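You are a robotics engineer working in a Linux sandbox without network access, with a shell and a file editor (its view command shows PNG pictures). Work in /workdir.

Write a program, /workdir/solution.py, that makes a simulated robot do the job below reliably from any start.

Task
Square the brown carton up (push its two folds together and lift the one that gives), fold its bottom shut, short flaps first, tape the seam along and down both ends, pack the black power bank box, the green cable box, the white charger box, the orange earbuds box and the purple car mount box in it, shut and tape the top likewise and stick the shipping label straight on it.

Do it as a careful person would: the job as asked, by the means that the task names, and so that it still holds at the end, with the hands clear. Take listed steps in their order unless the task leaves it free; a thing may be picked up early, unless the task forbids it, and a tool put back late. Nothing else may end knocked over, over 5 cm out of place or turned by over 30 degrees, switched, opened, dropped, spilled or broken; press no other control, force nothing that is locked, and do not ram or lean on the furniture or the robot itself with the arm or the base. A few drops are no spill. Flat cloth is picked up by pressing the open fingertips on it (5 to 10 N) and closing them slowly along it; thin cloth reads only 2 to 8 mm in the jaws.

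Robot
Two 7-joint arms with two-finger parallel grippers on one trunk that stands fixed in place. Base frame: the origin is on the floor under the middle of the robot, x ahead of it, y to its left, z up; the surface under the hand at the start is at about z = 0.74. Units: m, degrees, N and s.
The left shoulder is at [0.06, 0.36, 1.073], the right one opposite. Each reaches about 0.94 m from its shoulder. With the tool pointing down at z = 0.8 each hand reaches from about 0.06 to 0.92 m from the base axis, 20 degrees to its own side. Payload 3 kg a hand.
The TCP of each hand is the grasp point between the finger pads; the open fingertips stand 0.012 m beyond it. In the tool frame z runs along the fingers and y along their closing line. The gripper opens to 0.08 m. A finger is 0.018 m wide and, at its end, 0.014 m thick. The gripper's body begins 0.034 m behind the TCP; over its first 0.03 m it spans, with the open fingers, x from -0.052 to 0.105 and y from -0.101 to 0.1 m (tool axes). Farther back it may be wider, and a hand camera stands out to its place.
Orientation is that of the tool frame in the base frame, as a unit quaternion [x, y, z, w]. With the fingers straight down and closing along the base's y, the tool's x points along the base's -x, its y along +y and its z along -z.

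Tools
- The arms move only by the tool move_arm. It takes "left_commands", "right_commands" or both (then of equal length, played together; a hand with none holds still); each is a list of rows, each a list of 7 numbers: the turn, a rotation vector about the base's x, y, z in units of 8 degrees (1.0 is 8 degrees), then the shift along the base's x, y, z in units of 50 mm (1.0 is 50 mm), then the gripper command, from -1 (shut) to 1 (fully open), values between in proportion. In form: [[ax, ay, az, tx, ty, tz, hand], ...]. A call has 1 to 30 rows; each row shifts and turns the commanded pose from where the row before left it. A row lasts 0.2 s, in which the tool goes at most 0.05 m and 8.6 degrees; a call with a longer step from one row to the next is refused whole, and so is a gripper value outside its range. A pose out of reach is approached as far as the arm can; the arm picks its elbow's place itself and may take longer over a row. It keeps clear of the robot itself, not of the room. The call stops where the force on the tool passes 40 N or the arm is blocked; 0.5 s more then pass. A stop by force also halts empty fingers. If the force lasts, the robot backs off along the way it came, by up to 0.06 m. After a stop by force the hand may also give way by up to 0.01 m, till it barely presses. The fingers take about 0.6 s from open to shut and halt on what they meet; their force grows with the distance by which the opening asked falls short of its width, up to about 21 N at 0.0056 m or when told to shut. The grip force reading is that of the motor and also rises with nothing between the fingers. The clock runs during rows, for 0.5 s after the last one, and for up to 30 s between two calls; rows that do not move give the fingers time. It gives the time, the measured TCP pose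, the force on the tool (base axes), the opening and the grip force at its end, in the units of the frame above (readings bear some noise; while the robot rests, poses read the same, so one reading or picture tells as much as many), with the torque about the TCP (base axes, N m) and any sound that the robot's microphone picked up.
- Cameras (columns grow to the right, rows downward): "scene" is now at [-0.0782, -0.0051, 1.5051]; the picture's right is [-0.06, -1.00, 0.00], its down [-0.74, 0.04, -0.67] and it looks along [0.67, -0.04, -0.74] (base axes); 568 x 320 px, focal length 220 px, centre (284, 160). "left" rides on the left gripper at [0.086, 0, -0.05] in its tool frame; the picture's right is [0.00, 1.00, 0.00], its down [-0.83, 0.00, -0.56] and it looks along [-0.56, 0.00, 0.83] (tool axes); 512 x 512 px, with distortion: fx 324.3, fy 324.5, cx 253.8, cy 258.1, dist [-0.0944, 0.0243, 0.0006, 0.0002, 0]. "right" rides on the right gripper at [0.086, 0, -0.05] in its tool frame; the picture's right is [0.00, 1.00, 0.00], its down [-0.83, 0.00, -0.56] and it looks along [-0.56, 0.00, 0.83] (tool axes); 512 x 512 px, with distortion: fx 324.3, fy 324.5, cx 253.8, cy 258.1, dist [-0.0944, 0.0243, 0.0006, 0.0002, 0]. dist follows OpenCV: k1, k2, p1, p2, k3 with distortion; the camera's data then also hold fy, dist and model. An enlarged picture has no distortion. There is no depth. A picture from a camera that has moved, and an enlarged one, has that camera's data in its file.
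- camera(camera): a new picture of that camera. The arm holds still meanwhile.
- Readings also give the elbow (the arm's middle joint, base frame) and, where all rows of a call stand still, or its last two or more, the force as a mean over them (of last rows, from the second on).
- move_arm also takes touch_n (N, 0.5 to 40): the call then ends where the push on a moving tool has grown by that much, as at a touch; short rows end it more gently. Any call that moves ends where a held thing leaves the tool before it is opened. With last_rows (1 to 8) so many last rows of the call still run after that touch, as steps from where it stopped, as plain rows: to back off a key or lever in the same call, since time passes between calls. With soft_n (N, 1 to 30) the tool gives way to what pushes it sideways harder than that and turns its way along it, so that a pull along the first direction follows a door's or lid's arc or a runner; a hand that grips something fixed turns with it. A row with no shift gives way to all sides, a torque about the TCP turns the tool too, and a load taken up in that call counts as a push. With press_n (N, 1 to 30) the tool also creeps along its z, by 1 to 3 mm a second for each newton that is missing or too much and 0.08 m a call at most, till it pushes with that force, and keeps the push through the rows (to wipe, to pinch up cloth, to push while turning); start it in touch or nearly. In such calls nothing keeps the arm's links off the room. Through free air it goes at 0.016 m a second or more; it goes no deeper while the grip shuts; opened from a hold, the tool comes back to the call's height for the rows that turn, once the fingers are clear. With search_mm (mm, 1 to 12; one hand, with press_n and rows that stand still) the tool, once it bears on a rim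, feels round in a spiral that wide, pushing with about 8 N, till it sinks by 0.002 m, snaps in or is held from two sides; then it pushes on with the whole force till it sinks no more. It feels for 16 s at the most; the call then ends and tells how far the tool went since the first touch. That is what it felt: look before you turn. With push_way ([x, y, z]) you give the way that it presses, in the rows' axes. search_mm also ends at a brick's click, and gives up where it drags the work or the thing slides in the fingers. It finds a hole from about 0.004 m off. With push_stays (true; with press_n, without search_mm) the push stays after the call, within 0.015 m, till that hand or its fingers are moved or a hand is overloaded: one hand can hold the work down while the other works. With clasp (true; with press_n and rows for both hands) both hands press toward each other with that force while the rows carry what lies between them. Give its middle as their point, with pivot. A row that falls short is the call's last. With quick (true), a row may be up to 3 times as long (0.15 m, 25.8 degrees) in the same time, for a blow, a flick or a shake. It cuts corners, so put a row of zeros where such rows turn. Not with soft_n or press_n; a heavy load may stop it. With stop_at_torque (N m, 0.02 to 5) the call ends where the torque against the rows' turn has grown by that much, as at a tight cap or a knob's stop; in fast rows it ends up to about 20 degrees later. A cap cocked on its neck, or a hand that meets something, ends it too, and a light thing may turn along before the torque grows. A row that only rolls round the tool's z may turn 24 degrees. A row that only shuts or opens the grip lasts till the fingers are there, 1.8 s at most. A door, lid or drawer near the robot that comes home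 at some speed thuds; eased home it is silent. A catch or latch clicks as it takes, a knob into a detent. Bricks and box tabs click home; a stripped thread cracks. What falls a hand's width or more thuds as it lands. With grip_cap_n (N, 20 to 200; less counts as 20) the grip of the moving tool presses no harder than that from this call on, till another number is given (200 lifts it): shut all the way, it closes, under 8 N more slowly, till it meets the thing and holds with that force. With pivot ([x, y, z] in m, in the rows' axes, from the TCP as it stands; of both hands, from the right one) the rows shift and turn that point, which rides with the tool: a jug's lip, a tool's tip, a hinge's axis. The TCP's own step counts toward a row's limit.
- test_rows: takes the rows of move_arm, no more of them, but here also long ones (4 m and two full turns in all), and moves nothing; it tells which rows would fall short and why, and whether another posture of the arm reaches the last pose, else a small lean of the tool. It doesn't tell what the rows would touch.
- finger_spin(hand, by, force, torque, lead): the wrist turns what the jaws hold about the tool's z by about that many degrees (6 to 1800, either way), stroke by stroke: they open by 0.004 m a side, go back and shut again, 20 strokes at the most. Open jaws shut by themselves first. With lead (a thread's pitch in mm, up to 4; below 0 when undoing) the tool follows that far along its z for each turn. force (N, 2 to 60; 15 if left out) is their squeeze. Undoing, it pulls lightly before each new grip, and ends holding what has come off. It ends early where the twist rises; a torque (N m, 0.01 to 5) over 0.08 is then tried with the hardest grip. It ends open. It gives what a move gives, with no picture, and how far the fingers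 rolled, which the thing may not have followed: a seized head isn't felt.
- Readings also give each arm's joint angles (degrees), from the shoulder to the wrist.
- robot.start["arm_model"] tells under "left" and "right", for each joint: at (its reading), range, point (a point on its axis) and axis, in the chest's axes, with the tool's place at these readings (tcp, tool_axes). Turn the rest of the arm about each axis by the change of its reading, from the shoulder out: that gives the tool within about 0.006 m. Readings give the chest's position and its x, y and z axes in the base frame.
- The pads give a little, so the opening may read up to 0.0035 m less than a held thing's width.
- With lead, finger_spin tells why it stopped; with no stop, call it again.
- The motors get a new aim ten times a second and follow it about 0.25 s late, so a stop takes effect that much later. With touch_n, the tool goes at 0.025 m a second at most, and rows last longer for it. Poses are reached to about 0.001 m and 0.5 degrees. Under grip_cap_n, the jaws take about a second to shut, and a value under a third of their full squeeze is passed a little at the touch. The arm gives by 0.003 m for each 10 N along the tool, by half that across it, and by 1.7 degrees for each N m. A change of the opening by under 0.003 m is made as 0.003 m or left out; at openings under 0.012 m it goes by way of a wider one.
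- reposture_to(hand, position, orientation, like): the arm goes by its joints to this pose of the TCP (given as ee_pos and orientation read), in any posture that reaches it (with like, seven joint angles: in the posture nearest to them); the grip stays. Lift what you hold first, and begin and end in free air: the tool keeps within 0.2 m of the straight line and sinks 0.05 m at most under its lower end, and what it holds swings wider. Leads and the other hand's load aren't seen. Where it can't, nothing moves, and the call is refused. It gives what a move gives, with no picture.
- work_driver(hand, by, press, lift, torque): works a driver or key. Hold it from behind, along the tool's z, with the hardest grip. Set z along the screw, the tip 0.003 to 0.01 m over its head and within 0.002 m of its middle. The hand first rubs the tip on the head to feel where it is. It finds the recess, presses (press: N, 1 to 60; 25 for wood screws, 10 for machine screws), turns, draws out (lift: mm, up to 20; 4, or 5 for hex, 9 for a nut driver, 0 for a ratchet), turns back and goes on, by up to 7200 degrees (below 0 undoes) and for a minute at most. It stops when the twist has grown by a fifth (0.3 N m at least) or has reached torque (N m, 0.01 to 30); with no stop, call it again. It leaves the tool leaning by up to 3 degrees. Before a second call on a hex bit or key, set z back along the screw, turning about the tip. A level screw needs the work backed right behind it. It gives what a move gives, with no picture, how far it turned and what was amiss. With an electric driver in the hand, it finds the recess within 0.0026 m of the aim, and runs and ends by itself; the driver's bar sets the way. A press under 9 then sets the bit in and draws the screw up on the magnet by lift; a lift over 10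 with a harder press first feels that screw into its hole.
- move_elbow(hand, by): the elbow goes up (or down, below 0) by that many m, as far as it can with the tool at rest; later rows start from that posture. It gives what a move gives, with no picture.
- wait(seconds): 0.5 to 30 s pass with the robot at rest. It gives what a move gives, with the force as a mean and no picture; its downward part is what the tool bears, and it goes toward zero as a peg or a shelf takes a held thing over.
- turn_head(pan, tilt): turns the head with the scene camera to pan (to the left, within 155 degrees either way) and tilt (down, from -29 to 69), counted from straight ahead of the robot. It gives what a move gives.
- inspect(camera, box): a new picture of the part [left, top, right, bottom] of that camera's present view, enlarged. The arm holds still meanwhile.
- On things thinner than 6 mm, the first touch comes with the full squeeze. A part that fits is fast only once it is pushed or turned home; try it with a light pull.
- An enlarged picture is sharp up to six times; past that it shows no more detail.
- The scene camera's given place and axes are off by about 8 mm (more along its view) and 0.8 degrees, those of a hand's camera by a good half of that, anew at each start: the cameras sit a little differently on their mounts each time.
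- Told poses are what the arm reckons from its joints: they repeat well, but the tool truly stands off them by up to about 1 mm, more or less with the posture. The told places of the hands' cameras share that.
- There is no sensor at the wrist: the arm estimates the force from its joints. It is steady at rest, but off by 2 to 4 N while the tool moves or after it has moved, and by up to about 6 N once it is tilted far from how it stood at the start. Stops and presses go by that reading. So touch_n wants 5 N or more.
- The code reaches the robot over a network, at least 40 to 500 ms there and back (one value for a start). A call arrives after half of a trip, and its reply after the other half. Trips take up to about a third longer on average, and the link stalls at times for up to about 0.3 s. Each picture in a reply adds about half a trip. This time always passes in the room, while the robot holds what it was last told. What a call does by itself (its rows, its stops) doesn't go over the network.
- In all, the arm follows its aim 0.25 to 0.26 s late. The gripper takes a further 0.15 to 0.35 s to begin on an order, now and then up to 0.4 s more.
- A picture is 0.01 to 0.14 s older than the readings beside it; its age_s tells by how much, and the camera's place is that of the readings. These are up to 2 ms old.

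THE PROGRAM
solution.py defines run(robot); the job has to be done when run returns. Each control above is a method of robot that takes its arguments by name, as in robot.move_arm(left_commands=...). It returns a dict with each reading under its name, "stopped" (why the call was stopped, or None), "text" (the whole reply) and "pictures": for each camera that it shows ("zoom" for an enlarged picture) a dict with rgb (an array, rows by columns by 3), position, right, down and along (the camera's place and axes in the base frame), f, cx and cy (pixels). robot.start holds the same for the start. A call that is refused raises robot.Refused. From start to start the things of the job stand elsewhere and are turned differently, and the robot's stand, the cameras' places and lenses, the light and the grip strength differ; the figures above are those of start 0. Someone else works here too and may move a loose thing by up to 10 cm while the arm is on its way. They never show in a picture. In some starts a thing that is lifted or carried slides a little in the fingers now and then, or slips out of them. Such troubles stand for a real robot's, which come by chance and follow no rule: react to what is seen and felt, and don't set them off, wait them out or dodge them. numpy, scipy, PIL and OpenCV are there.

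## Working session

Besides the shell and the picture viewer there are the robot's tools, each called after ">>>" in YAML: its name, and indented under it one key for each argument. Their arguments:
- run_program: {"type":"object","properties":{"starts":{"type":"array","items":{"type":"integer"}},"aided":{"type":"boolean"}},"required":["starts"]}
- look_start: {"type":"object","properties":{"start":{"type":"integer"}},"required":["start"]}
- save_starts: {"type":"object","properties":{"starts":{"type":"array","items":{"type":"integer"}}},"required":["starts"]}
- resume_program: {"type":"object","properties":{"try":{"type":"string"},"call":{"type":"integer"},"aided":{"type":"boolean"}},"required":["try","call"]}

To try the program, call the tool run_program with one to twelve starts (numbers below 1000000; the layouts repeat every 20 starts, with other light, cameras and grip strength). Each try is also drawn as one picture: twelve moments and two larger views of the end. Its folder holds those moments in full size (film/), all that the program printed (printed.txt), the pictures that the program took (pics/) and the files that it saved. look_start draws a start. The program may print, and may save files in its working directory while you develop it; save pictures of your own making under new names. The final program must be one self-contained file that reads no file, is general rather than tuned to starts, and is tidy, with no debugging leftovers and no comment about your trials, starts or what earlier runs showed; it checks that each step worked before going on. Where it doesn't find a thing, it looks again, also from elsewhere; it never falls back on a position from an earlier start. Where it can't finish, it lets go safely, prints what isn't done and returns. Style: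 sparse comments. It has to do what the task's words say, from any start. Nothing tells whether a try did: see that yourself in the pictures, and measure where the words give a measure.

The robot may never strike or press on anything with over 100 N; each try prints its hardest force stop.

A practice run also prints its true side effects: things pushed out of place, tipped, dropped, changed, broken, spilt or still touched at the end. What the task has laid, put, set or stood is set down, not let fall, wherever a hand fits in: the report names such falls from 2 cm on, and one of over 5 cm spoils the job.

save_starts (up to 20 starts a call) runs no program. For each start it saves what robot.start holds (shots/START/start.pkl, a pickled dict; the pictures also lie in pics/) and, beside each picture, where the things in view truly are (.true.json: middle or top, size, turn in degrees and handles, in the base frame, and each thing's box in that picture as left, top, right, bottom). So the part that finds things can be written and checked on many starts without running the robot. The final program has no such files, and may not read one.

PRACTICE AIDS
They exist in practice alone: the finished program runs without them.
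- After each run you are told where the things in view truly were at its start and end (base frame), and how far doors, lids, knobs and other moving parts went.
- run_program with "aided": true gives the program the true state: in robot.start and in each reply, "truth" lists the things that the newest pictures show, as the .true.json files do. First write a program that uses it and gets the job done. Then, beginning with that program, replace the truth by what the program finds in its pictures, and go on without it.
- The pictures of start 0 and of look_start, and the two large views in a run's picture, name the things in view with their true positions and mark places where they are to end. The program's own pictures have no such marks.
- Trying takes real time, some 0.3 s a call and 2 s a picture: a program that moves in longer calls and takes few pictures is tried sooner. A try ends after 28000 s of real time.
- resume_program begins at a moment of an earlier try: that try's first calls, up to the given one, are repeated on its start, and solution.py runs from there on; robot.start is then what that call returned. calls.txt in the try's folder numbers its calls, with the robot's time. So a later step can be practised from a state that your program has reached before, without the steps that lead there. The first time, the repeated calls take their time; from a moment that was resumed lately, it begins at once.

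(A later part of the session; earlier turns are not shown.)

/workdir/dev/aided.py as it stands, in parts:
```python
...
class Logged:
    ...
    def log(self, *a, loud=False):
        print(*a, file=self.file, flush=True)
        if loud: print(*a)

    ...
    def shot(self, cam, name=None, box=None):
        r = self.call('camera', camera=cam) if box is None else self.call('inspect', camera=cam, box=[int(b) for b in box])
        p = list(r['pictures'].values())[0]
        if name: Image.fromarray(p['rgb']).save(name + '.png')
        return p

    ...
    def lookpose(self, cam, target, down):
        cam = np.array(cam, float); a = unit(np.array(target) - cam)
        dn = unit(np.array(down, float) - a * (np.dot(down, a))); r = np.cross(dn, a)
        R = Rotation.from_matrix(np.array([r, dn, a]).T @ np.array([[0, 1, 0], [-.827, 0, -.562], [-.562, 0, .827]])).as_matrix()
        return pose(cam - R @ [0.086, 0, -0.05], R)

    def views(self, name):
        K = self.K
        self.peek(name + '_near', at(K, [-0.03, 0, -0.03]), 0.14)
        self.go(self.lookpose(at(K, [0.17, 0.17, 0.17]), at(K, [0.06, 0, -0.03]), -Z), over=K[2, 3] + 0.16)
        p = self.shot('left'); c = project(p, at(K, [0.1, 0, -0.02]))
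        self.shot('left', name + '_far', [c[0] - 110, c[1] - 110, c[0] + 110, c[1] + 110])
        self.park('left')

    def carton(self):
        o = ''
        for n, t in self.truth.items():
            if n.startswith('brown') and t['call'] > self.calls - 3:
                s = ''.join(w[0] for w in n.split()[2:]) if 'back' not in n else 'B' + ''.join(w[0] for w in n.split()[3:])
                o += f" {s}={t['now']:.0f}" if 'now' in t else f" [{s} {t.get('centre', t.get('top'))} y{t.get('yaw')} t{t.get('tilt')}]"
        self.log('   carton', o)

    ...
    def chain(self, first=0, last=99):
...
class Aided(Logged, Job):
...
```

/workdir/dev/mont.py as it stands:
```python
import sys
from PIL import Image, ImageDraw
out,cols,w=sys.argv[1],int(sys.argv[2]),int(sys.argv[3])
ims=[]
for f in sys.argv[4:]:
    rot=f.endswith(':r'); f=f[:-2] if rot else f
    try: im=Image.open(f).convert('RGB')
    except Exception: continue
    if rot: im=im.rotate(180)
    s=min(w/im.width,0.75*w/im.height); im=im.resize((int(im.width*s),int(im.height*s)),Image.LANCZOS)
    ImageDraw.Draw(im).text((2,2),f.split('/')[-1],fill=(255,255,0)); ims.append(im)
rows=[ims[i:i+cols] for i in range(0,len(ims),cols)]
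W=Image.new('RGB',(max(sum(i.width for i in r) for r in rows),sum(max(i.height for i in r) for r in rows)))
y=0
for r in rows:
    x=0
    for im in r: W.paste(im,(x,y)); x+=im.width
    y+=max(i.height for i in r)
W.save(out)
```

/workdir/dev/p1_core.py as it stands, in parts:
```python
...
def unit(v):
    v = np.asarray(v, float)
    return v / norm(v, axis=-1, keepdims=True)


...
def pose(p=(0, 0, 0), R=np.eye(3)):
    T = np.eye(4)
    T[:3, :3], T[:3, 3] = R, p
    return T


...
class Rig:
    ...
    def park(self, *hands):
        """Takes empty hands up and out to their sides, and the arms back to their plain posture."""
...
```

>>> resume_program:
  try: "088_start29"
  call: 108
  aided: true

```text
start 29: the program crashed; ended at 291 s after 76 calls; force stops 0; side effects: none; picture: runs/089_start29/film.png
truly, at the start (base frame, m): brown carton middle [0.553, 0.175, 0.742], turned -111.0 degrees; black power bank box middle [0.484, 0.394, 0.762], turned -89.0 degrees; brown carton inside top [0.511, 0.191, 0.818], turned -111.0 degrees; green cable box middle [0.564, 0.508, 0.76], turned -89.0 degrees; white charger box middle [0.602, 0.399, 0.765], turned -87.0 degrees; orange earbuds box middle [0.679, 0.513, 0.763], turned -87.0 degrees; purple car mount box middle [0.699, 0.404, 0.765], turned -85.0 degrees; shipping label middle [0.557, -0.355, 0.815], turned -83.0 degrees; picking mat middle [0.581, 0.453, 0.744], turned -87.0 degrees; brown carton left bottom flap middle [0.486, 0.238, 0.748], turned to 0.0 degrees (shut 90.0, open 0.0); brown carton back top flap middle [0.583, 0.003, 0.751], turned to 0.0 degrees (shut 90.0, open 0.0); brown carton back wall middle [0.5, 0.035, 0.751], turned to 178.0 degrees (shut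 90.0, open 0.0); brown carton front bottom flap middle [0.47, 0.206, 0.742], turned to 0.0 degrees (shut 90.0, open 0.0); red tape gun middle [0.568, -0.194, 0.769], turned 5.0 degrees; brown carton left wall middle [0.565, 0.208, 0.748], turned to 2.0 degrees (shut 90.0, open 0.0); brown carton back bottom flap middle [0.416, 0.066, 0.751], turned to 0.0 degrees (shut 90.0, open 0.0)
truly, at the end (base frame, m): brown carton middle [0.622, 0.149, 0.866], turned -179.0 degrees; black power bank box middle [0.484, 0.394, 0.762], turned -89.0 degrees; brown carton inside top [0.624, 0.073, 0.911], turned -179.0 degrees; green cable box middle [0.564, 0.508, 0.76], turned -89.0 degrees; white charger box middle [0.602, 0.399, 0.765], turned -87.0 degrees; orange earbuds box middle [0.679, 0.513, 0.763], turned -87.0 degrees; purple car mount box middle [0.699, 0.404, 0.765], turned -85.0 degrees; shipping label middle [0.557, -0.355, 0.815], turned -83.0 degrees; brown carton front bottom flap middle [0.623, 0.111, 0.917], turned to 90.2 degrees (shut 90.0, open 0.0); brown carton left wall middle [0.734, 0.075, 0.866], turned to 88.2 degrees (shut 90.0, open 0.0); brown carton back bottom flap middle [0.621, 0.034, 0.917], turned to 90.1 degrees (shut 90.0, open 0.0); brown carton right bottom flap middle [0.548, 0.07, 0.913], turned to 89.9 degrees (shut 90.0, open 0.0); leaflet middle [0.89, 0.115, 0.873], turned -90.0 degrees; brown carton front top flap middle [0.622, 0.149, 0.778], turned to 1.2 degrees (shut 90.0, open 0.0); brown carton back wall middle [0.621, -0.004, 0.866], turned to 91.8 degrees (shut 90.0, open 0.0); brown carton right wall middle [0.51, 0.07, 0.866], turned to 88.2 degrees (shut 90.0, open 0.0)
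truly, parts that move: brown carton left bottom flap turns from 90 (shut) to 0 (open) degrees: 0 at the start, 0 to 113.4 on the way, 89.9 at the end; brown carton back top flap turns from 90 (shut) to 0 (open) degrees: 0 at the start, -4.8 to 0.5 on the way, 0.4 at the end; brown carton back wall turns from 90 (shut) to 0 (open) degrees: 178 at the start, 45 to 178 on the way, 91.8 at the end; brown carton front bottom flap turns from 90 (shut) to 0 (open) degrees: 0 at the start, 0 to 90.3 on the way, 90.2 at the end; brown carton left wall turns from 90 (shut) to 0 (open) degrees: 2 at the start, 2 to 135 on the way, 88.2 at the end; brown carton back bottom flap turns from 90 (shut) to 0 (open) degrees: 0 at the start, 0 to 90.3 on the way, 90.1 at the end; brown carton left top flap turns from 90 (shut) to 0 (open) degrees: 0 at the start, 0 to 0 on the way, 0 at the end; brown carton front top flap turns from 90 (shut) to 0 (open) degrees: 0 at the start, 0 to 6.3 on the way, 1.2 at the end
DONE []
Traceback (most recent call last):
  File "solution.py", line 5, in run
    if b.chain(7, 11): b.views('v')
                       ~~~~~~~^^^^^
  File "/workdir/dev/aided.py", line 99, in views
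    self.go(self.lookpose(at(K, [0.17, 0.17, 0.17]), at(K, [0.06, 0, -0.03]), -Z), over=K[2, 3] + 0.16)
    ~~~~~~~^^^^^^^^^^^^^^^^^^^^^^^^^^^^^^^^^^^^^^^^^^^^^^^^^^^^^^^^^^^^^^^^^^^^^^^^^^^^^^^^^^^^^^^^^^^^
  File "/workdir/dev/p1_core.py", line 211, in go
    self.move(*[None if T is None else self.swing(h, T, over) for h, T in zip(HANDS, (left, right))], free=True, **options)
    ~~~~~~~~~^^^^^^^^^^^^^^^^^^^^^^^^^^^^^^^^^^^^^^^^^^^^^^^^^^^^^^^^^^^^^^^^^^^^^^^^^^^^^^^^^^^^^^^^^^^^^^^^^^^^^^^^^^^^^^
  File "/workdir/dev/aided.py", line 47, in move
    super().move(left, right, **kw)
    ~~~~~~~~~~~~^^^^^^^^^^^^^^^^^^^
  File "/workdir/dev/p1_core.py", line 189, in move
    raise Stuck(trouble)
p1_core.Stuck: row 18 (row 18: the arm is stretched; short by 0.008 m and 2.0 degrees)
```

```bash
cd /workdir/runs; sed -n 1,24p ../tmp/top.txt; ../dev/lg 089_start29 7 11 '=====|mark|held|flaps|gun \['; rm -f ../tmp/m.png; python ../dev/mont.py ../tmp/m.png 3 560 089_start29/v_near.png 089_start29/film/11*.png
```

```text
19:18:23
%Cpu(s):  0.0 us,  2.4 sy,  0.0 ni, 97.6 id,  0.0 wa,  0.0 hi,  0.0 si,  0.0 st 
    1 root      10 -10   66096  13444   9916 S   0.0   0.3   1:10.43 process_a+
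    2 root      20   0       0      0      0 S   0.0   0.0   0:00.01 kthreadd
    3 root      20   0       0      0      0 S   0.0   0.0   0:00.00 pool_work+
    4 root       0 -20       0      0      0 I   0.0   0.0   0:00.00 kworker/R+
19:18:33
%Cpu(s):  0.0 us,  0.0 sy,  0.0 ni, 97.5 id,  0.0 wa,  0.0 hi,  0.0 si,  2.5 st 
  440 root      20   0   38984  22476   5556 S   4.9   0.6   1:30.01 python3.13
    1 root      10 -10   66096  13444   9916 S   0.0   0.3   1:10.44 process_a+
    2 root      20   0       0      0      0 S   0.0   0.0   0:00.01 kthreadd
    3 root      20   0       0      0      0 S   0.0   0.0   0:00.00 pool_work+
19:18:43
%Cpu(s):  0.0 us,  2.4 sy,  0.0 ni, 95.2 id,  0.0 wa,  0.0 hi,  0.0 si,  2.4 st 
    1 root      10 -10   66096  13444   9916 S   0.0   0.3   1:10.45 process_a+
    2 root      20   0       0      0      0 S   0.0   0.0   0:00.01 kthreadd
    3 root      20   0       0      0      0 S   0.0   0.0   0:00.00 pool_work+
    4 root       0 -20       0      0      0 I   0.0   0.0   0:00.00 kworker/R+
19:18:54
%Cpu(s):  0.0 us,  2.5 sy,  0.0 ni, 97.5 id,  0.0 wa,  0.0 hi,  0.0 si,  0.0 st 
    1 root      10 -10   66096  13444   9916 S   0.0   0.3   1:10.48 process_a+
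    2 root      20   0       0      0      0 S   0.0   0.0   0:00.01 kthreadd
    3 root      20   0       0      0      0 S   0.0   0.0   0:00.00 pool_work+
    4 root       0 -20       0      0      0 I   0.0   0.0   0:00.00 kworker/R+
===== 7 tape_far_end 19:28:45
      mark [0.1138, -0.058, 90.0, 45.0, 2.0, 0.0] M-0.61 tw0.0   true [0.1259, -0.0031, -0.0574] tw1.2 dr-15.0 u-0.0349
      mark [0.1138, -0.058, 90.0, 45.0, 3.0, 0.0] M-0.59 tw0.0   true [0.1252, -0.0025, -0.0564] tw1.7 dr-14.9 u-0.0352
      mark [0.1138, -0.058, 90.0, 45.0, 4.0, 0.0] M-0.48 tw1.3   true [0.1253, -0.0017, -0.0562] tw2.4 dr-14.5 u-0.0347
      mark [0.1138, -0.04, 90.0, 45.0, 5.5, 0.0] M-0.68 tw2.3 rip  true [0.1247, -0.0008, -0.0372] tw3.4 dr-14.3 u-0.0347
      mark [0.1138, 0.0025, 90.0, 40.0, 8.0, 0.0] M0.09 tw2.3 rip  true [0.1132, 0.0014, 0.014] tw3.0 dr-13.4 u-0.0362
      mark [0.1068, 0.0025, 0.0, 25.0, 0.0, 0.014] M-0.08 tw0.0   true [0.1087, 0.0007, 0.0233] tw1.0 dr-14.0 u-0.0365
===== 8 tape_first_stretch 19:30:03
   held [-0.0364 -0.0168  0.0065] -14.0
      mark [0.1068, 0.0025, 0.0, 25.0, 0.0, -0.002] M0.39 tw0.0   true [0.1072, 0.0015, 0.0118] tw0.8 dr-13.8 u-0.0360
      mark [0.0888, 0.0025, 0.0, 25.0, -2.0, -0.001] M0.74 tw0.0 rip  true [0.091, 0.002, 0.0128] tw-0.2 dr-13.7 u-0.0356
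      mark [0.03, 0.0025, 0.0, 22.0, -3.5, 0.0] M0.48 tw1.3 rip, rip  true [0.0334, 0.0003, 0.0121] tw-0.7 dr-14.1 u-0.0355
      mark [0.036, 0.0025, 0.0, 20.0, 0.0, 0.012] M-0.09 tw0.0   true [0.0359, 0.0007, 0.0238] tw0.4 dr-13.9 u-0.0364
===== 9 make_room 19:30:51
   flaps [90.3, 90.3, 90.0, 90.0] moved [0. 0.] -1.0
   held [-0.0357 -0.0161  0.0069] -13.7
===== 10 tape_near_end 19:32:13
      mark [0.05, 0.0025, 0.0, 22.0, -2.5, 0.0] M0.59 tw0.0 rip  true [0.0544, -0.0005, 0.0129] tw0.4 dr-14.1 u-0.0357
      mark [-0.095, 0.0025, 0.0, 25.0, -4.0, 0.0] M0.86 tw2.3 rip, rip, rip  true [-0.0928, 0.0008, 0.0133] tw-2.2 dr-13.8 u-0.0353
      mark [-0.1138, 0.0025, -90.0, -8.0, -6.3, 0.0] M0.72 tw4.5 rip  true [-0.1242, 0.0005, 0.0016] tw-4.3 dr-13.4 u-0.0354
      mark [-0.1138, -0.012, -90.0, -38.0, -7.7, 0.0] M0.68 tw6.8   true [-0.1246, 0.0009, -0.0145] tw-6.0 dr-13.0 u-0.0367
      mark [-0.1138, -0.032, -90.0, -66.0, -9.7, 0.0] M0.87 tw8.1 rip  true [-0.124, 0.0012, -0.0301] tw-6.7 dr-13.2 u-0.0357
      mark [-0.1138, -0.06, -90.0, -62.0, -12.0, 0.0] M0.95 tw8.1 rip  true [-0.1214, 0.0027, -0.0527] tw-6.9 dr-12.9 u-0.0353
      mark [-0.1138, -0.06, -90.0, -52.0, -12.0, 0.0] M0.96 tw8.1   true [-0.1211, 0.0024, -0.0561] tw-7.4 dr-12.8 u-0.0359
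      mark [-0.1138, -0.06, -90.0, -47.0, -12.0, 0.0] M0.97 tw9.0   true [-0.1199, 0.0027, -0.056] tw-7.3 dr-12.7 u-0.0358
      mark [-0.1138, -0.06, -90.0, -43.0, -12.0, 0.0] M0.98 tw9.0   true [-0.121, 0.0016, -0.0589] tw-8.0 dr-12.8 u-0.0363
      mark [-0.1138, -0.06, -90.0, -39.0, -12.0, 0.0] M0.82 tw9.0 snap  true [-0.1203, 0.002, -0.0575] tw-7.8 dr-12.9 u-0.0360
===== 11 return_gun 19:34:38
   gun [0.567, -0.172, 0.769] 5.0 0
   flaps [90.2, 90.3, 89.9, 90.0] moved [0.0049 0.0016] 2.0
```

View /workdir/tmp/m.png

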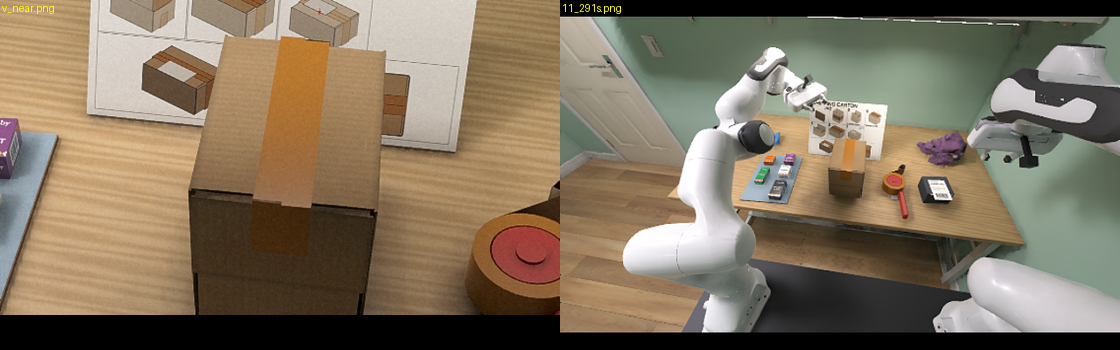

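```bash
cd /workdir; python - <<'E'
p='dev/aided.py'; s=open(p).read()
a=s.index("        self.go(self.lookpose(at(K, [0.17"); b=s.index("        p = self.shot('left'); c = project")
s=s[:a]+"        self.go(K @ pose([0.095, 0.12, 0.08], aim(-Z, unit([1, 0.7, 0]))), over=K[2, 3] + 0.16)\n"+s[b:]
s=s.replace("        self.park('left')\n\n    def carton","\n    def carton")
open(p,'w').write(s)
E
cat > solution.py <<'E'
import sys; sys.path.insert(0,'/workdir/dev')
from aided import *
def run(robot):
    b = Aided(robot)
    if b.chain():
        try: b.views('v')
        except Stuck as e: print(e)
E
```

```text
(no output)
```

>>> run_program:
  starts: [21,22,25,26,27,30,31,32,43,44,55,57]
  aided: true

```text
start 21: the program ran to its end; ended at 905 s after 441 calls; force stops 0; side effects: none; picture: runs/090_start21/film.png
truly, at the start (base frame, m): brown carton middle [0.556, 0.015, 0.742], turned -108.0 degrees; black power bank box middle [0.421, 0.267, 0.762], turned -99.0 degrees; brown carton inside top [0.513, 0.029, 0.818], turned -108.0 degrees; green cable box middle [0.518, 0.366, 0.76], turned -99.0 degrees; white charger box middle [0.538, 0.253, 0.765], turned -97.0 degrees; orange earbuds box middle [0.632, 0.353, 0.763], turned -97.0 degrees; purple car mount box middle [0.634, 0.242, 0.765], turned -95.0 degrees; shipping label middle [0.555, -0.501, 0.815], turned -86.0 degrees; picking mat middle [0.527, 0.31, 0.744], turned -97.0 degrees; brown carton back top flap middle [0.595, -0.154, 0.751], turned to 0.0 degrees (shut 90.0, open 0.0); red tape gun middle [0.53, -0.335, 0.769], turned 10.0 degrees; brown carton back wall middle [0.51, -0.128, 0.751], turned to 178.0 degrees (shut 90.0, open 0.0); leaflet middle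 [0.84, -0.035, 0.873], turned -90.0 degrees; brown carton left bottom flap middle [0.485, 0.074, 0.748], turned to 0.0 degrees (shut 90.0, open 0.0); brown carton front top flap middle [0.64, -0.012, 0.742], turned to 0.0 degrees (shut 90.0, open 0.0); brown carton left wall middle [0.566, 0.049, 0.748], turned to 2.0 degrees (shut 90.0, open 0.0)
truly, at the end (base frame, m): brown carton middle [0.605, 0.14, 0.792], turned -2.0 degrees; shipping label middle [0.597, 0.038, 0.845], turned -92.0 degrees; brown carton front top flap middle [0.604, 0.102, 0.843], turned to 90.0 degrees (shut 90.0, open 0.0); brown carton right top flap middle [0.678, 0.061, 0.839], turned to 89.7 degrees (shut 90.0, open 0.0); brown carton right wall middle [0.716, 0.06, 0.792], turned to 88.8 degrees (shut 90.0, open 0.0); brown carton back top flap middle [0.605, 0.025, 0.843], turned to 90.0 degrees (shut 90.0, open 0.0); brown carton left top flap middle [0.531, 0.066, 0.839], turned to 89.7 degrees (shut 90.0, open 0.0); brown carton back wall middle [0.604, -0.013, 0.792], turned to 91.2 degrees (shut 90.0, open 0.0); brown carton left wall middle [0.493, 0.066, 0.792], turned to 88.8 degrees (shut 90.0, open 0.0); leaflet middle [0.84, -0.035, 0.873], turned -90.0 degrees; picking mat middle [0.527, 0.31, 0.744], turned -97.0 degrees; blue polishing cloth middle [0.808, 0.474, 0.758], its own corners [[0.749, 0.547, 0.749], [0.787, 0.465, 0.741], [0.796, 0.419, 0.744], [0.862, 0.554, 0.741]], 26% lying open; red tape gun middle [0.532, -0.312, 0.769], turned 10.0 degrees; label feeder middle [0.581, -0.499, 0.777], turned -86.0 degrees
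truly, parts that move: brown carton back top flap turns from 90 (shut) to 0 (open) degrees: 0 at the start, -68.4 to 90.3 on the way, 90 at the end; brown carton back wall turns from 90 (shut) to 0 (open) degrees: 178 at the start, 45 to 178 on the way, 91.2 at the end; brown carton left bottom flap turns from 90 (shut) to 0 (open) degrees: 0 at the start, 0 to 112.8 on the way, 89.7 at the end; brown carton front top flap turns from 90 (shut) to 0 (open) degrees: 0 at the start, -68.6 to 90.3 on the way, 90 at the end; brown carton left wall turns from 90 (shut) to 0 (open) degrees: 2 at the start, 2 to 135 on the way, 88.8 at the end; brown carton right top flap turns from 90 (shut) to 0 (open) degrees: -0 at the start, -0 to 116 on the way, 89.7 at the end; brown carton right wall turns from 90 (shut) to 0 (open) degrees: 2 at the start, 2 to 135 on the way, 88.8 at the end; brown carton right bottom flap turns from 90 (shut) to 0 (open) degrees: -0 at the start, -0 to 124.1 on the way, 89.7 at the end
edge 0.33 side 0.0
   label [-0.003 -0.027  0.002] -0.1 0
DONE []
inspect was refused (515 is not a number from 0 to 512)

start 22: the program ran to its end; ended at 494 s after 266 calls; force stops 1, the hardest at 40 N; side effects: none; picture: runs/090_start22/film.png
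truly, at the start (base frame, m): brown carton middle [0.605, 0.14, 0.742], turned -90.0 degrees; black power bank box middle [0.535, 0.35, 0.762], turned -92.0 degrees; brown carton inside top [0.56, 0.14, 0.818], turned -90.0 degrees; green cable box middle [0.62, 0.46, 0.76], turned -92.0 degrees; white charger box middle [0.653, 0.35, 0.765], turned -90.0 degrees; orange earbuds box middle [0.735, 0.46, 0.763], turned -90.0 degrees; purple car mount box middle [0.75, 0.35, 0.765], turned -88.0 degrees; shipping label middle [0.624, -0.395, 0.815], turned -90.0 degrees; brown carton back bottom flap middle [0.516, -0.01, 0.751], turned to 0.0 degrees (shut 90.0, open 0.0); brown carton back wall middle [0.605, -0.01, 0.751], turned to 178.0 degrees (shut 90.0, open 0.0); brown carton front bottom flap middle [0.516, 0.14, 0.742], turned to 0.0 degrees (shut 90.0, open 0.0); brown carton left bottom flap middle [0.52, 0.175, 0.748], turned to 0.0 degrees (shut 90.0, open 0.0); brown carton back top flap middle [0.694, -0.01, 0.751], turned to 0.0 degrees (shut 90.0, open 0.0); picking mat middle [0.635, 0.405, 0.744], turned -90.0 degrees; brown carton left wall middle [0.605, 0.175, 0.748], turned to 2.0 degrees (shut 90.0, open 0.0); red tape gun middle [0.63, -0.235, 0.769], turned 10.0 degrees
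truly, at the end (base frame, m): brown carton middle [0.525, 0.103, 0.792], turned 3.0 degrees; black power bank box middle [0.603, 0.05, 0.761], turned -178.0 degrees; white charger box middle [0.527, 0.044, 0.76], turned 3.0 degrees; orange earbuds box middle [0.603, 0.047, 0.79], turned 3.0 degrees; purple car mount box middle [0.758, 0.441, 0.765], turned -86.0 degrees; shipping label middle [0.624, -0.395, 0.815], turned -90.0 degrees; picking mat middle [0.635, 0.405, 0.744], turned -90.0 degrees; blue polishing cloth middle [0.909, 0.574, 0.758], its own corners [[0.849, 0.647, 0.749], [0.887, 0.565, 0.741], [0.896, 0.519, 0.744], [0.962, 0.654, 0.741]], 26% lying open; brown carton front top flap middle [0.524, 0.124, 0.875], turned to -33.5 degrees (shut 90.0, open 0.0); brown carton right wall middle [0.641, 0.032, 0.792], turned to 89.7 degrees (shut 90.0, open 0.0); leaflet middle [0.94, 0.065, 0.873], turned -90.0 degrees; brown carton right top flap middle [0.642, 0.032, 0.877], turned to -1.4 degrees (shut 90.0, open 0.0); brown carton right bottom flap middle [0.603, 0.03, 0.745], turned to 89.7 degrees (shut 90.0, open 0.0); brown carton front bottom flap middle [0.527, 0.065, 0.742], turned to 90.0 degrees (shut 90.0, open 0.0); brown carton back top flap middle [0.535, -0.071, 0.875], turned to -32.9 degrees (shut 90.0, open 0.0); label feeder middle [0.65, -0.395, 0.777], turned -90.0 degrees
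truly, parts that move: brown carton back bottom flap turns from 90 (shut) to 0 (open) degrees: 0 at the start, 0 to 90.3 on the way, 90 at the end; brown carton back wall turns from 90 (shut) to 0 (open) degrees: 178 at the start, 45 to 178 on the way, 90.3 at the end; brown carton front bottom flap turns from 90 (shut) to 0 (open) degrees: 0 at the start, 0 to 90.3 on the way, 90 at the end; brown carton left bottom flap turns from 90 (shut) to 0 (open) degrees: 0 at the start, 0 to 115.9 on the way, 89.7 at the end; brown carton back top flap turns from 90 (shut) to 0 (open) degrees: 0 at the start, -67.3 to 5.7 on the way, -32.9 at the end; brown carton left wall turns from 90 (shut) to 0 (open) degrees: 2 at the start, 2 to 135 on the way, 89.7 at the end; brown carton left top flap turns from 90 (shut) to 0 (open) degrees: 0 at the start, -0.1 to 1.6 on the way, 1.4 at the end; brown carton front top flap turns from 90 (shut) to 0 (open) degrees: 0 at the start, -67.9 to 5.4 on the way, -33.5 at the end
edge 0.43000000000000005 side 0.1
FAILED 18 <lambda> Stuck('stopped in row 4 (left hand): the force on the tool passed its limit at 40 N (the readings are from after the stop); the commanded pose is now the measured one') ['15: carton moved 0.013 12']

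start 25: the program ran to its end; ended at 825 s after 436 calls; force stops 0; side effects: none; picture: runs/090_start25/film.png
truly, at the start (base frame, m): brown carton middle [0.476, 0.013, 0.742], turned -89.0 degrees; black power bank box middle [0.438, 0.255, 0.762], turned -96.0 degrees; brown carton inside top [0.432, 0.012, 0.818], turned -89.0 degrees; green cable box middle [0.531, 0.359, 0.76], turned -96.0 degrees; white charger box middle [0.556, 0.247, 0.765], turned -94.0 degrees; orange earbuds box middle [0.646, 0.35, 0.763], turned -94.0 degrees; purple car mount box middle [0.653, 0.24, 0.765], turned -92.0 degrees; shipping label middle [0.508, -0.497, 0.815], turned -89.0 degrees; picking mat middle [0.542, 0.303, 0.744], turned -94.0 degrees; brown carton back top flap middle [0.568, -0.135, 0.751], turned to 0.0 degrees (shut 90.0, open 0.0); brown carton back wall middle [0.48, -0.137, 0.751], turned to 178.0 degrees (shut 90.0, open 0.0); brown carton front top flap middle [0.565, 0.015, 0.742], turned to 0.0 degrees (shut 90.0, open 0.0); brown carton back bottom flap middle [0.391, -0.139, 0.751], turned to 0.0 degrees (shut 90.0, open 0.0); brown carton left top flap middle [0.56, 0.05, 0.748], turned to 0.0 degrees (shut 90.0, open 0.0); brown carton left wall middle [0.476, 0.048, 0.748], turned to 2.0 degrees (shut 90.0, open 0.0); red tape gun middle [0.523, -0.318, 0.769], turned 6.0 degrees
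truly, at the end (base frame, m): brown carton middle [0.607, 0.143, 0.792], turned -1.0 degrees; shipping label middle [0.601, 0.04, 0.845], turned -91.0 degrees; brown carton front top flap middle [0.607, 0.105, 0.843], turned to 90.1 degrees (shut 90.0, open 0.0); brown carton right top flap middle [0.681, 0.064, 0.839], turned to 89.7 degrees (shut 90.0, open 0.0); brown carton right wall middle [0.719, 0.064, 0.792], turned to 88.9 degrees (shut 90.0, open 0.0); brown carton back top flap middle [0.608, 0.027, 0.843], turned to 90.0 degrees (shut 90.0, open 0.0); brown carton left top flap middle [0.534, 0.068, 0.839], turned to 89.7 degrees (shut 90.0, open 0.0); brown carton back wall middle [0.607, -0.011, 0.792], turned to 91.1 degrees (shut 90.0, open 0.0); picking mat middle [0.542, 0.303, 0.744], turned -94.0 degrees; brown carton left wall middle [0.495, 0.068, 0.792], turned to 88.9 degrees (shut 90.0, open 0.0); leaflet middle [0.84, -0.035, 0.873], turned -90.0 degrees; blue polishing cloth middle [0.808, 0.474, 0.758], its own corners [[0.749, 0.547, 0.749], [0.787, 0.465, 0.741], [0.796, 0.419, 0.744], [0.862, 0.554, 0.741]], 26% lying open; label feeder middle [0.534, -0.496, 0.777], turned -89.0 degrees; red tape gun middle [0.526, -0.297, 0.769], turned 6.0 degrees
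truly, parts that move: brown carton back top flap turns from 90 (shut) to 0 (open) degrees: 0 at the start, -69 to 90.3 on the way, 90 at the end; brown carton back wall turns from 90 (shut) to 0 (open) degrees: 178 at the start, 45 to 178 on the way, 91.1 at the end; brown carton front top flap turns from 90 (shut) to 0 (open) degrees: 0 at the start, -69.1 to 90.3 on the way, 90.1 at the end; brown carton back bottom flap turns from 90 (shut) to 0 (open) degrees: 0 at the start, 0 to 90.3 on the way, 90 at the end; brown carton left top flap turns from 90 (shut) to 0 (open) degrees: 0 at the start, -1.5 to 121.6 on the way, 89.7 at the end; brown carton left wall turns from 90 (shut) to 0 (open) degrees: 2 at the start, 2 to 135 on the way, 88.9 at the end; brown carton right wall turns from 90 (shut) to 0 (open) degrees: 2 at the start, 2 to 135 on the way, 88.9 at the end; brown carton right bottom flap turns from 90 (shut) to 0 (open) degrees: -0 at the start, -0 to 129.6 on the way, 89.7 at the end
edge 0.33 side 0.0
   label [-0.005 -0.027  0.002] -0.3 0
DONE []
inspect was refused (516 is not a number from 0 to 512)

start 26: the program ran to its end; ended at 183 s after 109 calls; force stops 0; side effects: order carton back bottom is still touched; order carton front bottom is still touched; tape gun is still touched; picture: runs/090_start26/film.png
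truly, at the start (base frame, m): brown carton middle [0.607, 0.155, 0.742], turned -84.0 degrees; black power bank box middle [0.588, 0.355, 0.762], turned -93.0 degrees; brown carton inside top [0.563, 0.15, 0.818], turned -84.0 degrees; green cable box middle [0.675, 0.463, 0.76], turned -93.0 degrees; white charger box middle [0.706, 0.352, 0.765], turned -91.0 degrees; orange earbuds box middle [0.79, 0.461, 0.763], turned -91.0 degrees; purple car mount box middle [0.803, 0.35, 0.765], turned -89.0 degrees; shipping label middle [0.693, -0.403, 0.815], turned -85.0 degrees; brown carton back bottom flap middle [0.534, -0.004, 0.751], turned to 0.0 degrees (shut 90.0, open 0.0); brown carton back wall middle [0.623, 0.005, 0.751], turned to 178.0 degrees (shut 90.0, open 0.0); brown carton left bottom flap middle [0.519, 0.181, 0.748], turned to 0.0 degrees (shut 90.0, open 0.0); brown carton front bottom flap middle [0.519, 0.145, 0.742], turned to 0.0 degrees (shut 90.0, open 0.0); brown carton left wall middle [0.604, 0.189, 0.748], turned to 2.0 degrees (shut 90.0, open 0.0); brown carton back top flap middle [0.711, 0.015, 0.751], turned to 0.0 degrees (shut 90.0, open 0.0); picking mat middle [0.689, 0.408, 0.744], turned -91.0 degrees; red tape gun middle [0.695, -0.22, 0.769], turned 10.0 degrees
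truly, at the end (base frame, m): brown carton middle [0.635, 0.097, 0.866], turned 170.0 degrees; black power bank box middle [0.588, 0.355, 0.762], turned -93.0 degrees; brown carton inside top [0.621, 0.021, 0.911], turned 170.0 degrees; green cable box middle [0.675, 0.463, 0.76], turned -93.0 degrees; white charger box middle [0.706, 0.352, 0.765], turned -91.0 degrees; orange earbuds box middle [0.79, 0.461, 0.763], turned -91.0 degrees; purple car mount box middle [0.803, 0.35, 0.765], turned -89.0 degrees; brown carton right bottom flap middle [0.546, 0.034, 0.913], turned to 89.7 degrees (shut 90.0, open 0.0); red tape gun middle [0.897, -0.032, 1.008], turned 169.0 degrees; brown carton back bottom flap middle [0.609, -0.016, 0.917], turned to 90.0 degrees (shut 90.0, open 0.0); brown carton right wall middle [0.508, 0.042, 0.866], turned to 88.1 degrees (shut 90.0, open 0.0); brown carton front bottom flap middle [0.628, 0.059, 0.917], turned to 90.0 degrees (shut 90.0, open 0.0); brown carton back wall middle [0.602, -0.053, 0.866], turned to 91.9 degrees (shut 90.0, open 0.0); brown carton left bottom flap middle [0.691, 0.009, 0.913], turned to 89.7 degrees (shut 90.0, open 0.0); brown carton right top flap middle [0.509, 0.042, 0.781], turned to 0.1 degrees (shut 90.0, open 0.0); brown carton back top flap middle [0.602, -0.054, 0.778], turned to -0.8 degrees (shut 90.0, open 0.0)
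truly, parts that move: brown carton back bottom flap turns from 90 (shut) to 0 (open) degrees: 0 at the start, 0 to 90.3 on the way, 90 at the end; brown carton back wall turns from 90 (shut) to 0 (open) degrees: 178 at the start, 45 to 178 on the way, 91.9 at the end; brown carton left bottom flap turns from 90 (shut) to 0 (open) degrees: 0 at the start, 0 to 109.3 on the way, 89.7 at the end; brown carton front bottom flap turns from 90 (shut) to 0 (open) degrees: 0 at the start, 0 to 90.3 on the way, 90 at the end; brown carton left wall turns from 90 (shut) to 0 (open) degrees: 2 at the start, 2 to 135 on the way, 88.1 at the end; brown carton back top flap turns from 90 (shut) to 0 (open) degrees: 0 at the start, -2.7 to 0 on the way, -0.8 at the end; brown carton left top flap turns from 90 (shut) to 0 (open) degrees: 0 at the start, 0 to 0 on the way, 0 at the end; brown carton front top flap turns from 90 (shut) to 0 (open) degrees: 0 at the start, 0 to 1.2 on the way, 1.2 at the end
edge 0.48000000000000004 side 0.1
FAILED 7 tape_far_end Stuck('row 6 (row 6: the arm is stretched; short by 0.009 m and 3.0 degrees)') []

start 27: the program ran to its end; ended at 154 s after 94 calls; force stops 0; side effects: order carton back bottom is still touched; order carton front bottom is still touched; picture: runs/090_start27/film.png
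truly, at the start (base frame, m): brown carton middle [0.601, 0.043, 0.742], turned -86.0 degrees; black power bank box middle [0.525, 0.261, 0.762], turned -97.0 degrees; brown carton inside top [0.556, 0.04, 0.818], turned -86.0 degrees; green cable box middle [0.62, 0.362, 0.76], turned -97.0 degrees; white charger box middle [0.642, 0.249, 0.765], turned -95.0 degrees; orange earbuds box middle [0.735, 0.351, 0.763], turned -95.0 degrees; purple car mount box middle [0.739, 0.24, 0.765], turned -93.0 degrees; shipping label middle [0.623, -0.502, 0.815], turned -92.0 degrees; brown carton back bottom flap middle [0.522, -0.112, 0.751], turned to 0.0 degrees (shut 90.0, open 0.0); brown carton front bottom flap middle [0.512, 0.037, 0.742], turned to 0.0 degrees (shut 90.0, open 0.0); brown carton back wall middle [0.611, -0.106, 0.751], turned to 178.0 degrees (shut 90.0, open 0.0); brown carton left bottom flap middle [0.514, 0.073, 0.748], turned to 0.0 degrees (shut 90.0, open 0.0); brown carton left wall middle [0.599, 0.078, 0.748], turned to 2.0 degrees (shut 90.0, open 0.0); brown carton back top flap middle [0.699, -0.101, 0.751], turned to 0.0 degrees (shut 90.0, open 0.0); picking mat middle [0.63, 0.306, 0.744], turned -95.0 degrees; brown carton front top flap middle [0.69, 0.049, 0.742], turned to 0.0 degrees (shut 90.0, open 0.0)
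truly, at the end (base frame, m): brown carton middle [0.578, 0.064, 0.866], turned 173.0 degrees; black power bank box middle [0.525, 0.261, 0.762], turned -97.0 degrees; brown carton inside top [0.569, -0.012, 0.911], turned 173.0 degrees; green cable box middle [0.62, 0.362, 0.76], turned -97.0 degrees; white charger box middle [0.642, 0.249, 0.765], turned -95.0 degrees; orange earbuds box middle [0.735, 0.351, 0.763], turned -95.0 degrees; purple car mount box middle [0.739, 0.24, 0.765], turned -93.0 degrees; shipping label middle [0.623, -0.502, 0.815], turned -92.0 degrees; brown carton right bottom flap middle [0.492, -0.004, 0.913], turned to 89.6 degrees (shut 90.0, open 0.0); brown carton back bottom flap middle [0.558, -0.049, 0.919], turned to 87.5 degrees (shut 90.0, open 0.0); brown carton right wall middle [0.455, 0.002, 0.866], turned to 87.4 degrees (shut 90.0, open 0.0); brown carton front bottom flap middle [0.574, 0.027, 0.918], turned to 88.0 degrees (shut 90.0, open 0.0); brown carton back wall middle [0.553, -0.087, 0.866], turned to 92.6 degrees (shut 90.0, open 0.0); brown carton left bottom flap middle [0.639, -0.019, 0.913], turned to 89.6 degrees (shut 90.0, open 0.0); brown carton right top flap middle [0.455, 0.002, 0.782], turned to 0.0 degrees (shut 90.0, open 0.0); brown carton back top flap middle [0.553, -0.087, 0.778], turned to 0.1 degrees (shut 90.0, open 0.0)
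truly, parts that move: brown carton back bottom flap turns from 90 (shut) to 0 (open) degrees: 0 at the start, 0 to 90.3 on the way, 87.5 at the end; brown carton front bottom flap turns from 90 (shut) to 0 (open) degrees: 0 at the start, 0 to 90.2 on the way, 88 at the end; brown carton back wall turns from 90 (shut) to 0 (open) degrees: 178 at the start, 45 to 178 on the way, 92.6 at the end; brown carton left bottom flap turns from 90 (shut) to 0 (open) degrees: 0 at the start, 0 to 112.4 on the way, 89.6 at the end; brown carton left wall turns from 90 (shut) to 0 (open) degrees: 2 at the start, 2 to 135 on the way, 87.4 at the end; brown carton back top flap turns from 90 (shut) to 0 (open) degrees: 0 at the start, -2.9 to 0.4 on the way, 0.1 at the end; brown carton front top flap turns from 90 (shut) to 0 (open) degrees: 0 at the start, 0 to 0.4 on the way, 0.4 at the end; brown carton right bottom flap turns from 90 (shut) to 0 (open) degrees: -0 at the start, -0 to 120.9 on the way, 89.6 at the end
edge 0.43000000000000005 side 0.0
FAILED 6 take_gun Stuck('stopped in row 16 (right hand): the held thing left the tool; the commanded pose is now the measured one') []

start 30: the program ran to its end; ended at 51 s after 34 calls; force stops 1, the hardest at 40 N; side effects: goods mat is still touched; picture: runs/090_start30/film.png
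truly, at the start (base frame, m): brown carton middle [0.501, 0.015, 0.742], turned -105.0 degrees; black power bank box middle [0.427, 0.24, 0.762], turned -87.0 degrees; brown carton inside top [0.458, 0.027, 0.818], turned -105.0 degrees; green cable box middle [0.502, 0.357, 0.76], turned -87.0 degrees; white charger box middle [0.545, 0.251, 0.765], turned -85.0 degrees; orange earbuds box middle [0.617, 0.367, 0.763], turned -85.0 degrees; purple car mount box middle [0.641, 0.259, 0.765], turned -83.0 degrees; shipping label middle [0.519, -0.503, 0.815], turned -92.0 degrees; picking mat middle [0.522, 0.304, 0.744], turned -85.0 degrees; brown carton back wall middle [0.464, -0.13, 0.751], turned to 178.0 degrees (shut 90.0, open 0.0); brown carton back top flap middle [0.549, -0.152, 0.751], turned to 0.0 degrees (shut 90.0, open 0.0); brown carton back bottom flap middle [0.378, -0.107, 0.751], turned to 0.0 degrees (shut 90.0, open 0.0); brown carton front top flap middle [0.587, -0.007, 0.742], turned to 0.0 degrees (shut 90.0, open 0.0); brown carton left bottom flap middle [0.428, 0.071, 0.748], turned to 0.0 degrees (shut 90.0, open 0.0); brown carton left wall middle [0.51, 0.049, 0.748], turned to 2.0 degrees (shut 90.0, open 0.0); brown carton left top flap middle [0.592, 0.028, 0.748], turned to 0.0 degrees (shut 90.0, open 0.0)
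truly, at the end (base frame, m): brown carton middle [0.462, 0.049, 0.742], turned -90.0 degrees; black power bank box middle [0.427, 0.24, 0.762], turned -87.0 degrees; brown carton inside top [0.417, 0.049, 0.818], turned -90.0 degrees; green cable box middle [0.502, 0.357, 0.76], turned -87.0 degrees; white charger box middle [0.545, 0.25, 0.765], turned -85.0 degrees; orange earbuds box middle [0.617, 0.367, 0.763], turned -85.0 degrees; purple car mount box middle [0.641, 0.259, 0.765], turned -83.0 degrees; shipping label middle [0.519, -0.503, 0.815], turned -92.0 degrees; brown carton right wall middle [0.462, -0.136, 0.744], turned to 2.0 degrees (shut 90.0, open 0.0); brown carton left wall middle [0.462, 0.084, 0.748], turned to 2.0 degrees (shut 90.0, open 0.0); brown carton right bottom flap middle [0.377, -0.136, 0.744], turned to -0.0 degrees (shut 90.0, open 0.0); brown carton left bottom flap middle [0.377, 0.084, 0.748], turned to 0.0 degrees (shut 90.0, open 0.0); brown carton back wall middle [0.462, -0.101, 0.751], turned to 178.0 degrees (shut 90.0, open 0.0); brown carton left top flap middle [0.547, 0.084, 0.748], turned to 0.0 degrees (shut 90.0, open 0.0); brown carton right top flap middle [0.547, -0.136, 0.744], turned to 0.0 degrees (shut 90.0, open 0.0); brown carton back bottom flap middle [0.373, -0.101, 0.751], turned to 0.0 degrees (shut 90.0, open 0.0)
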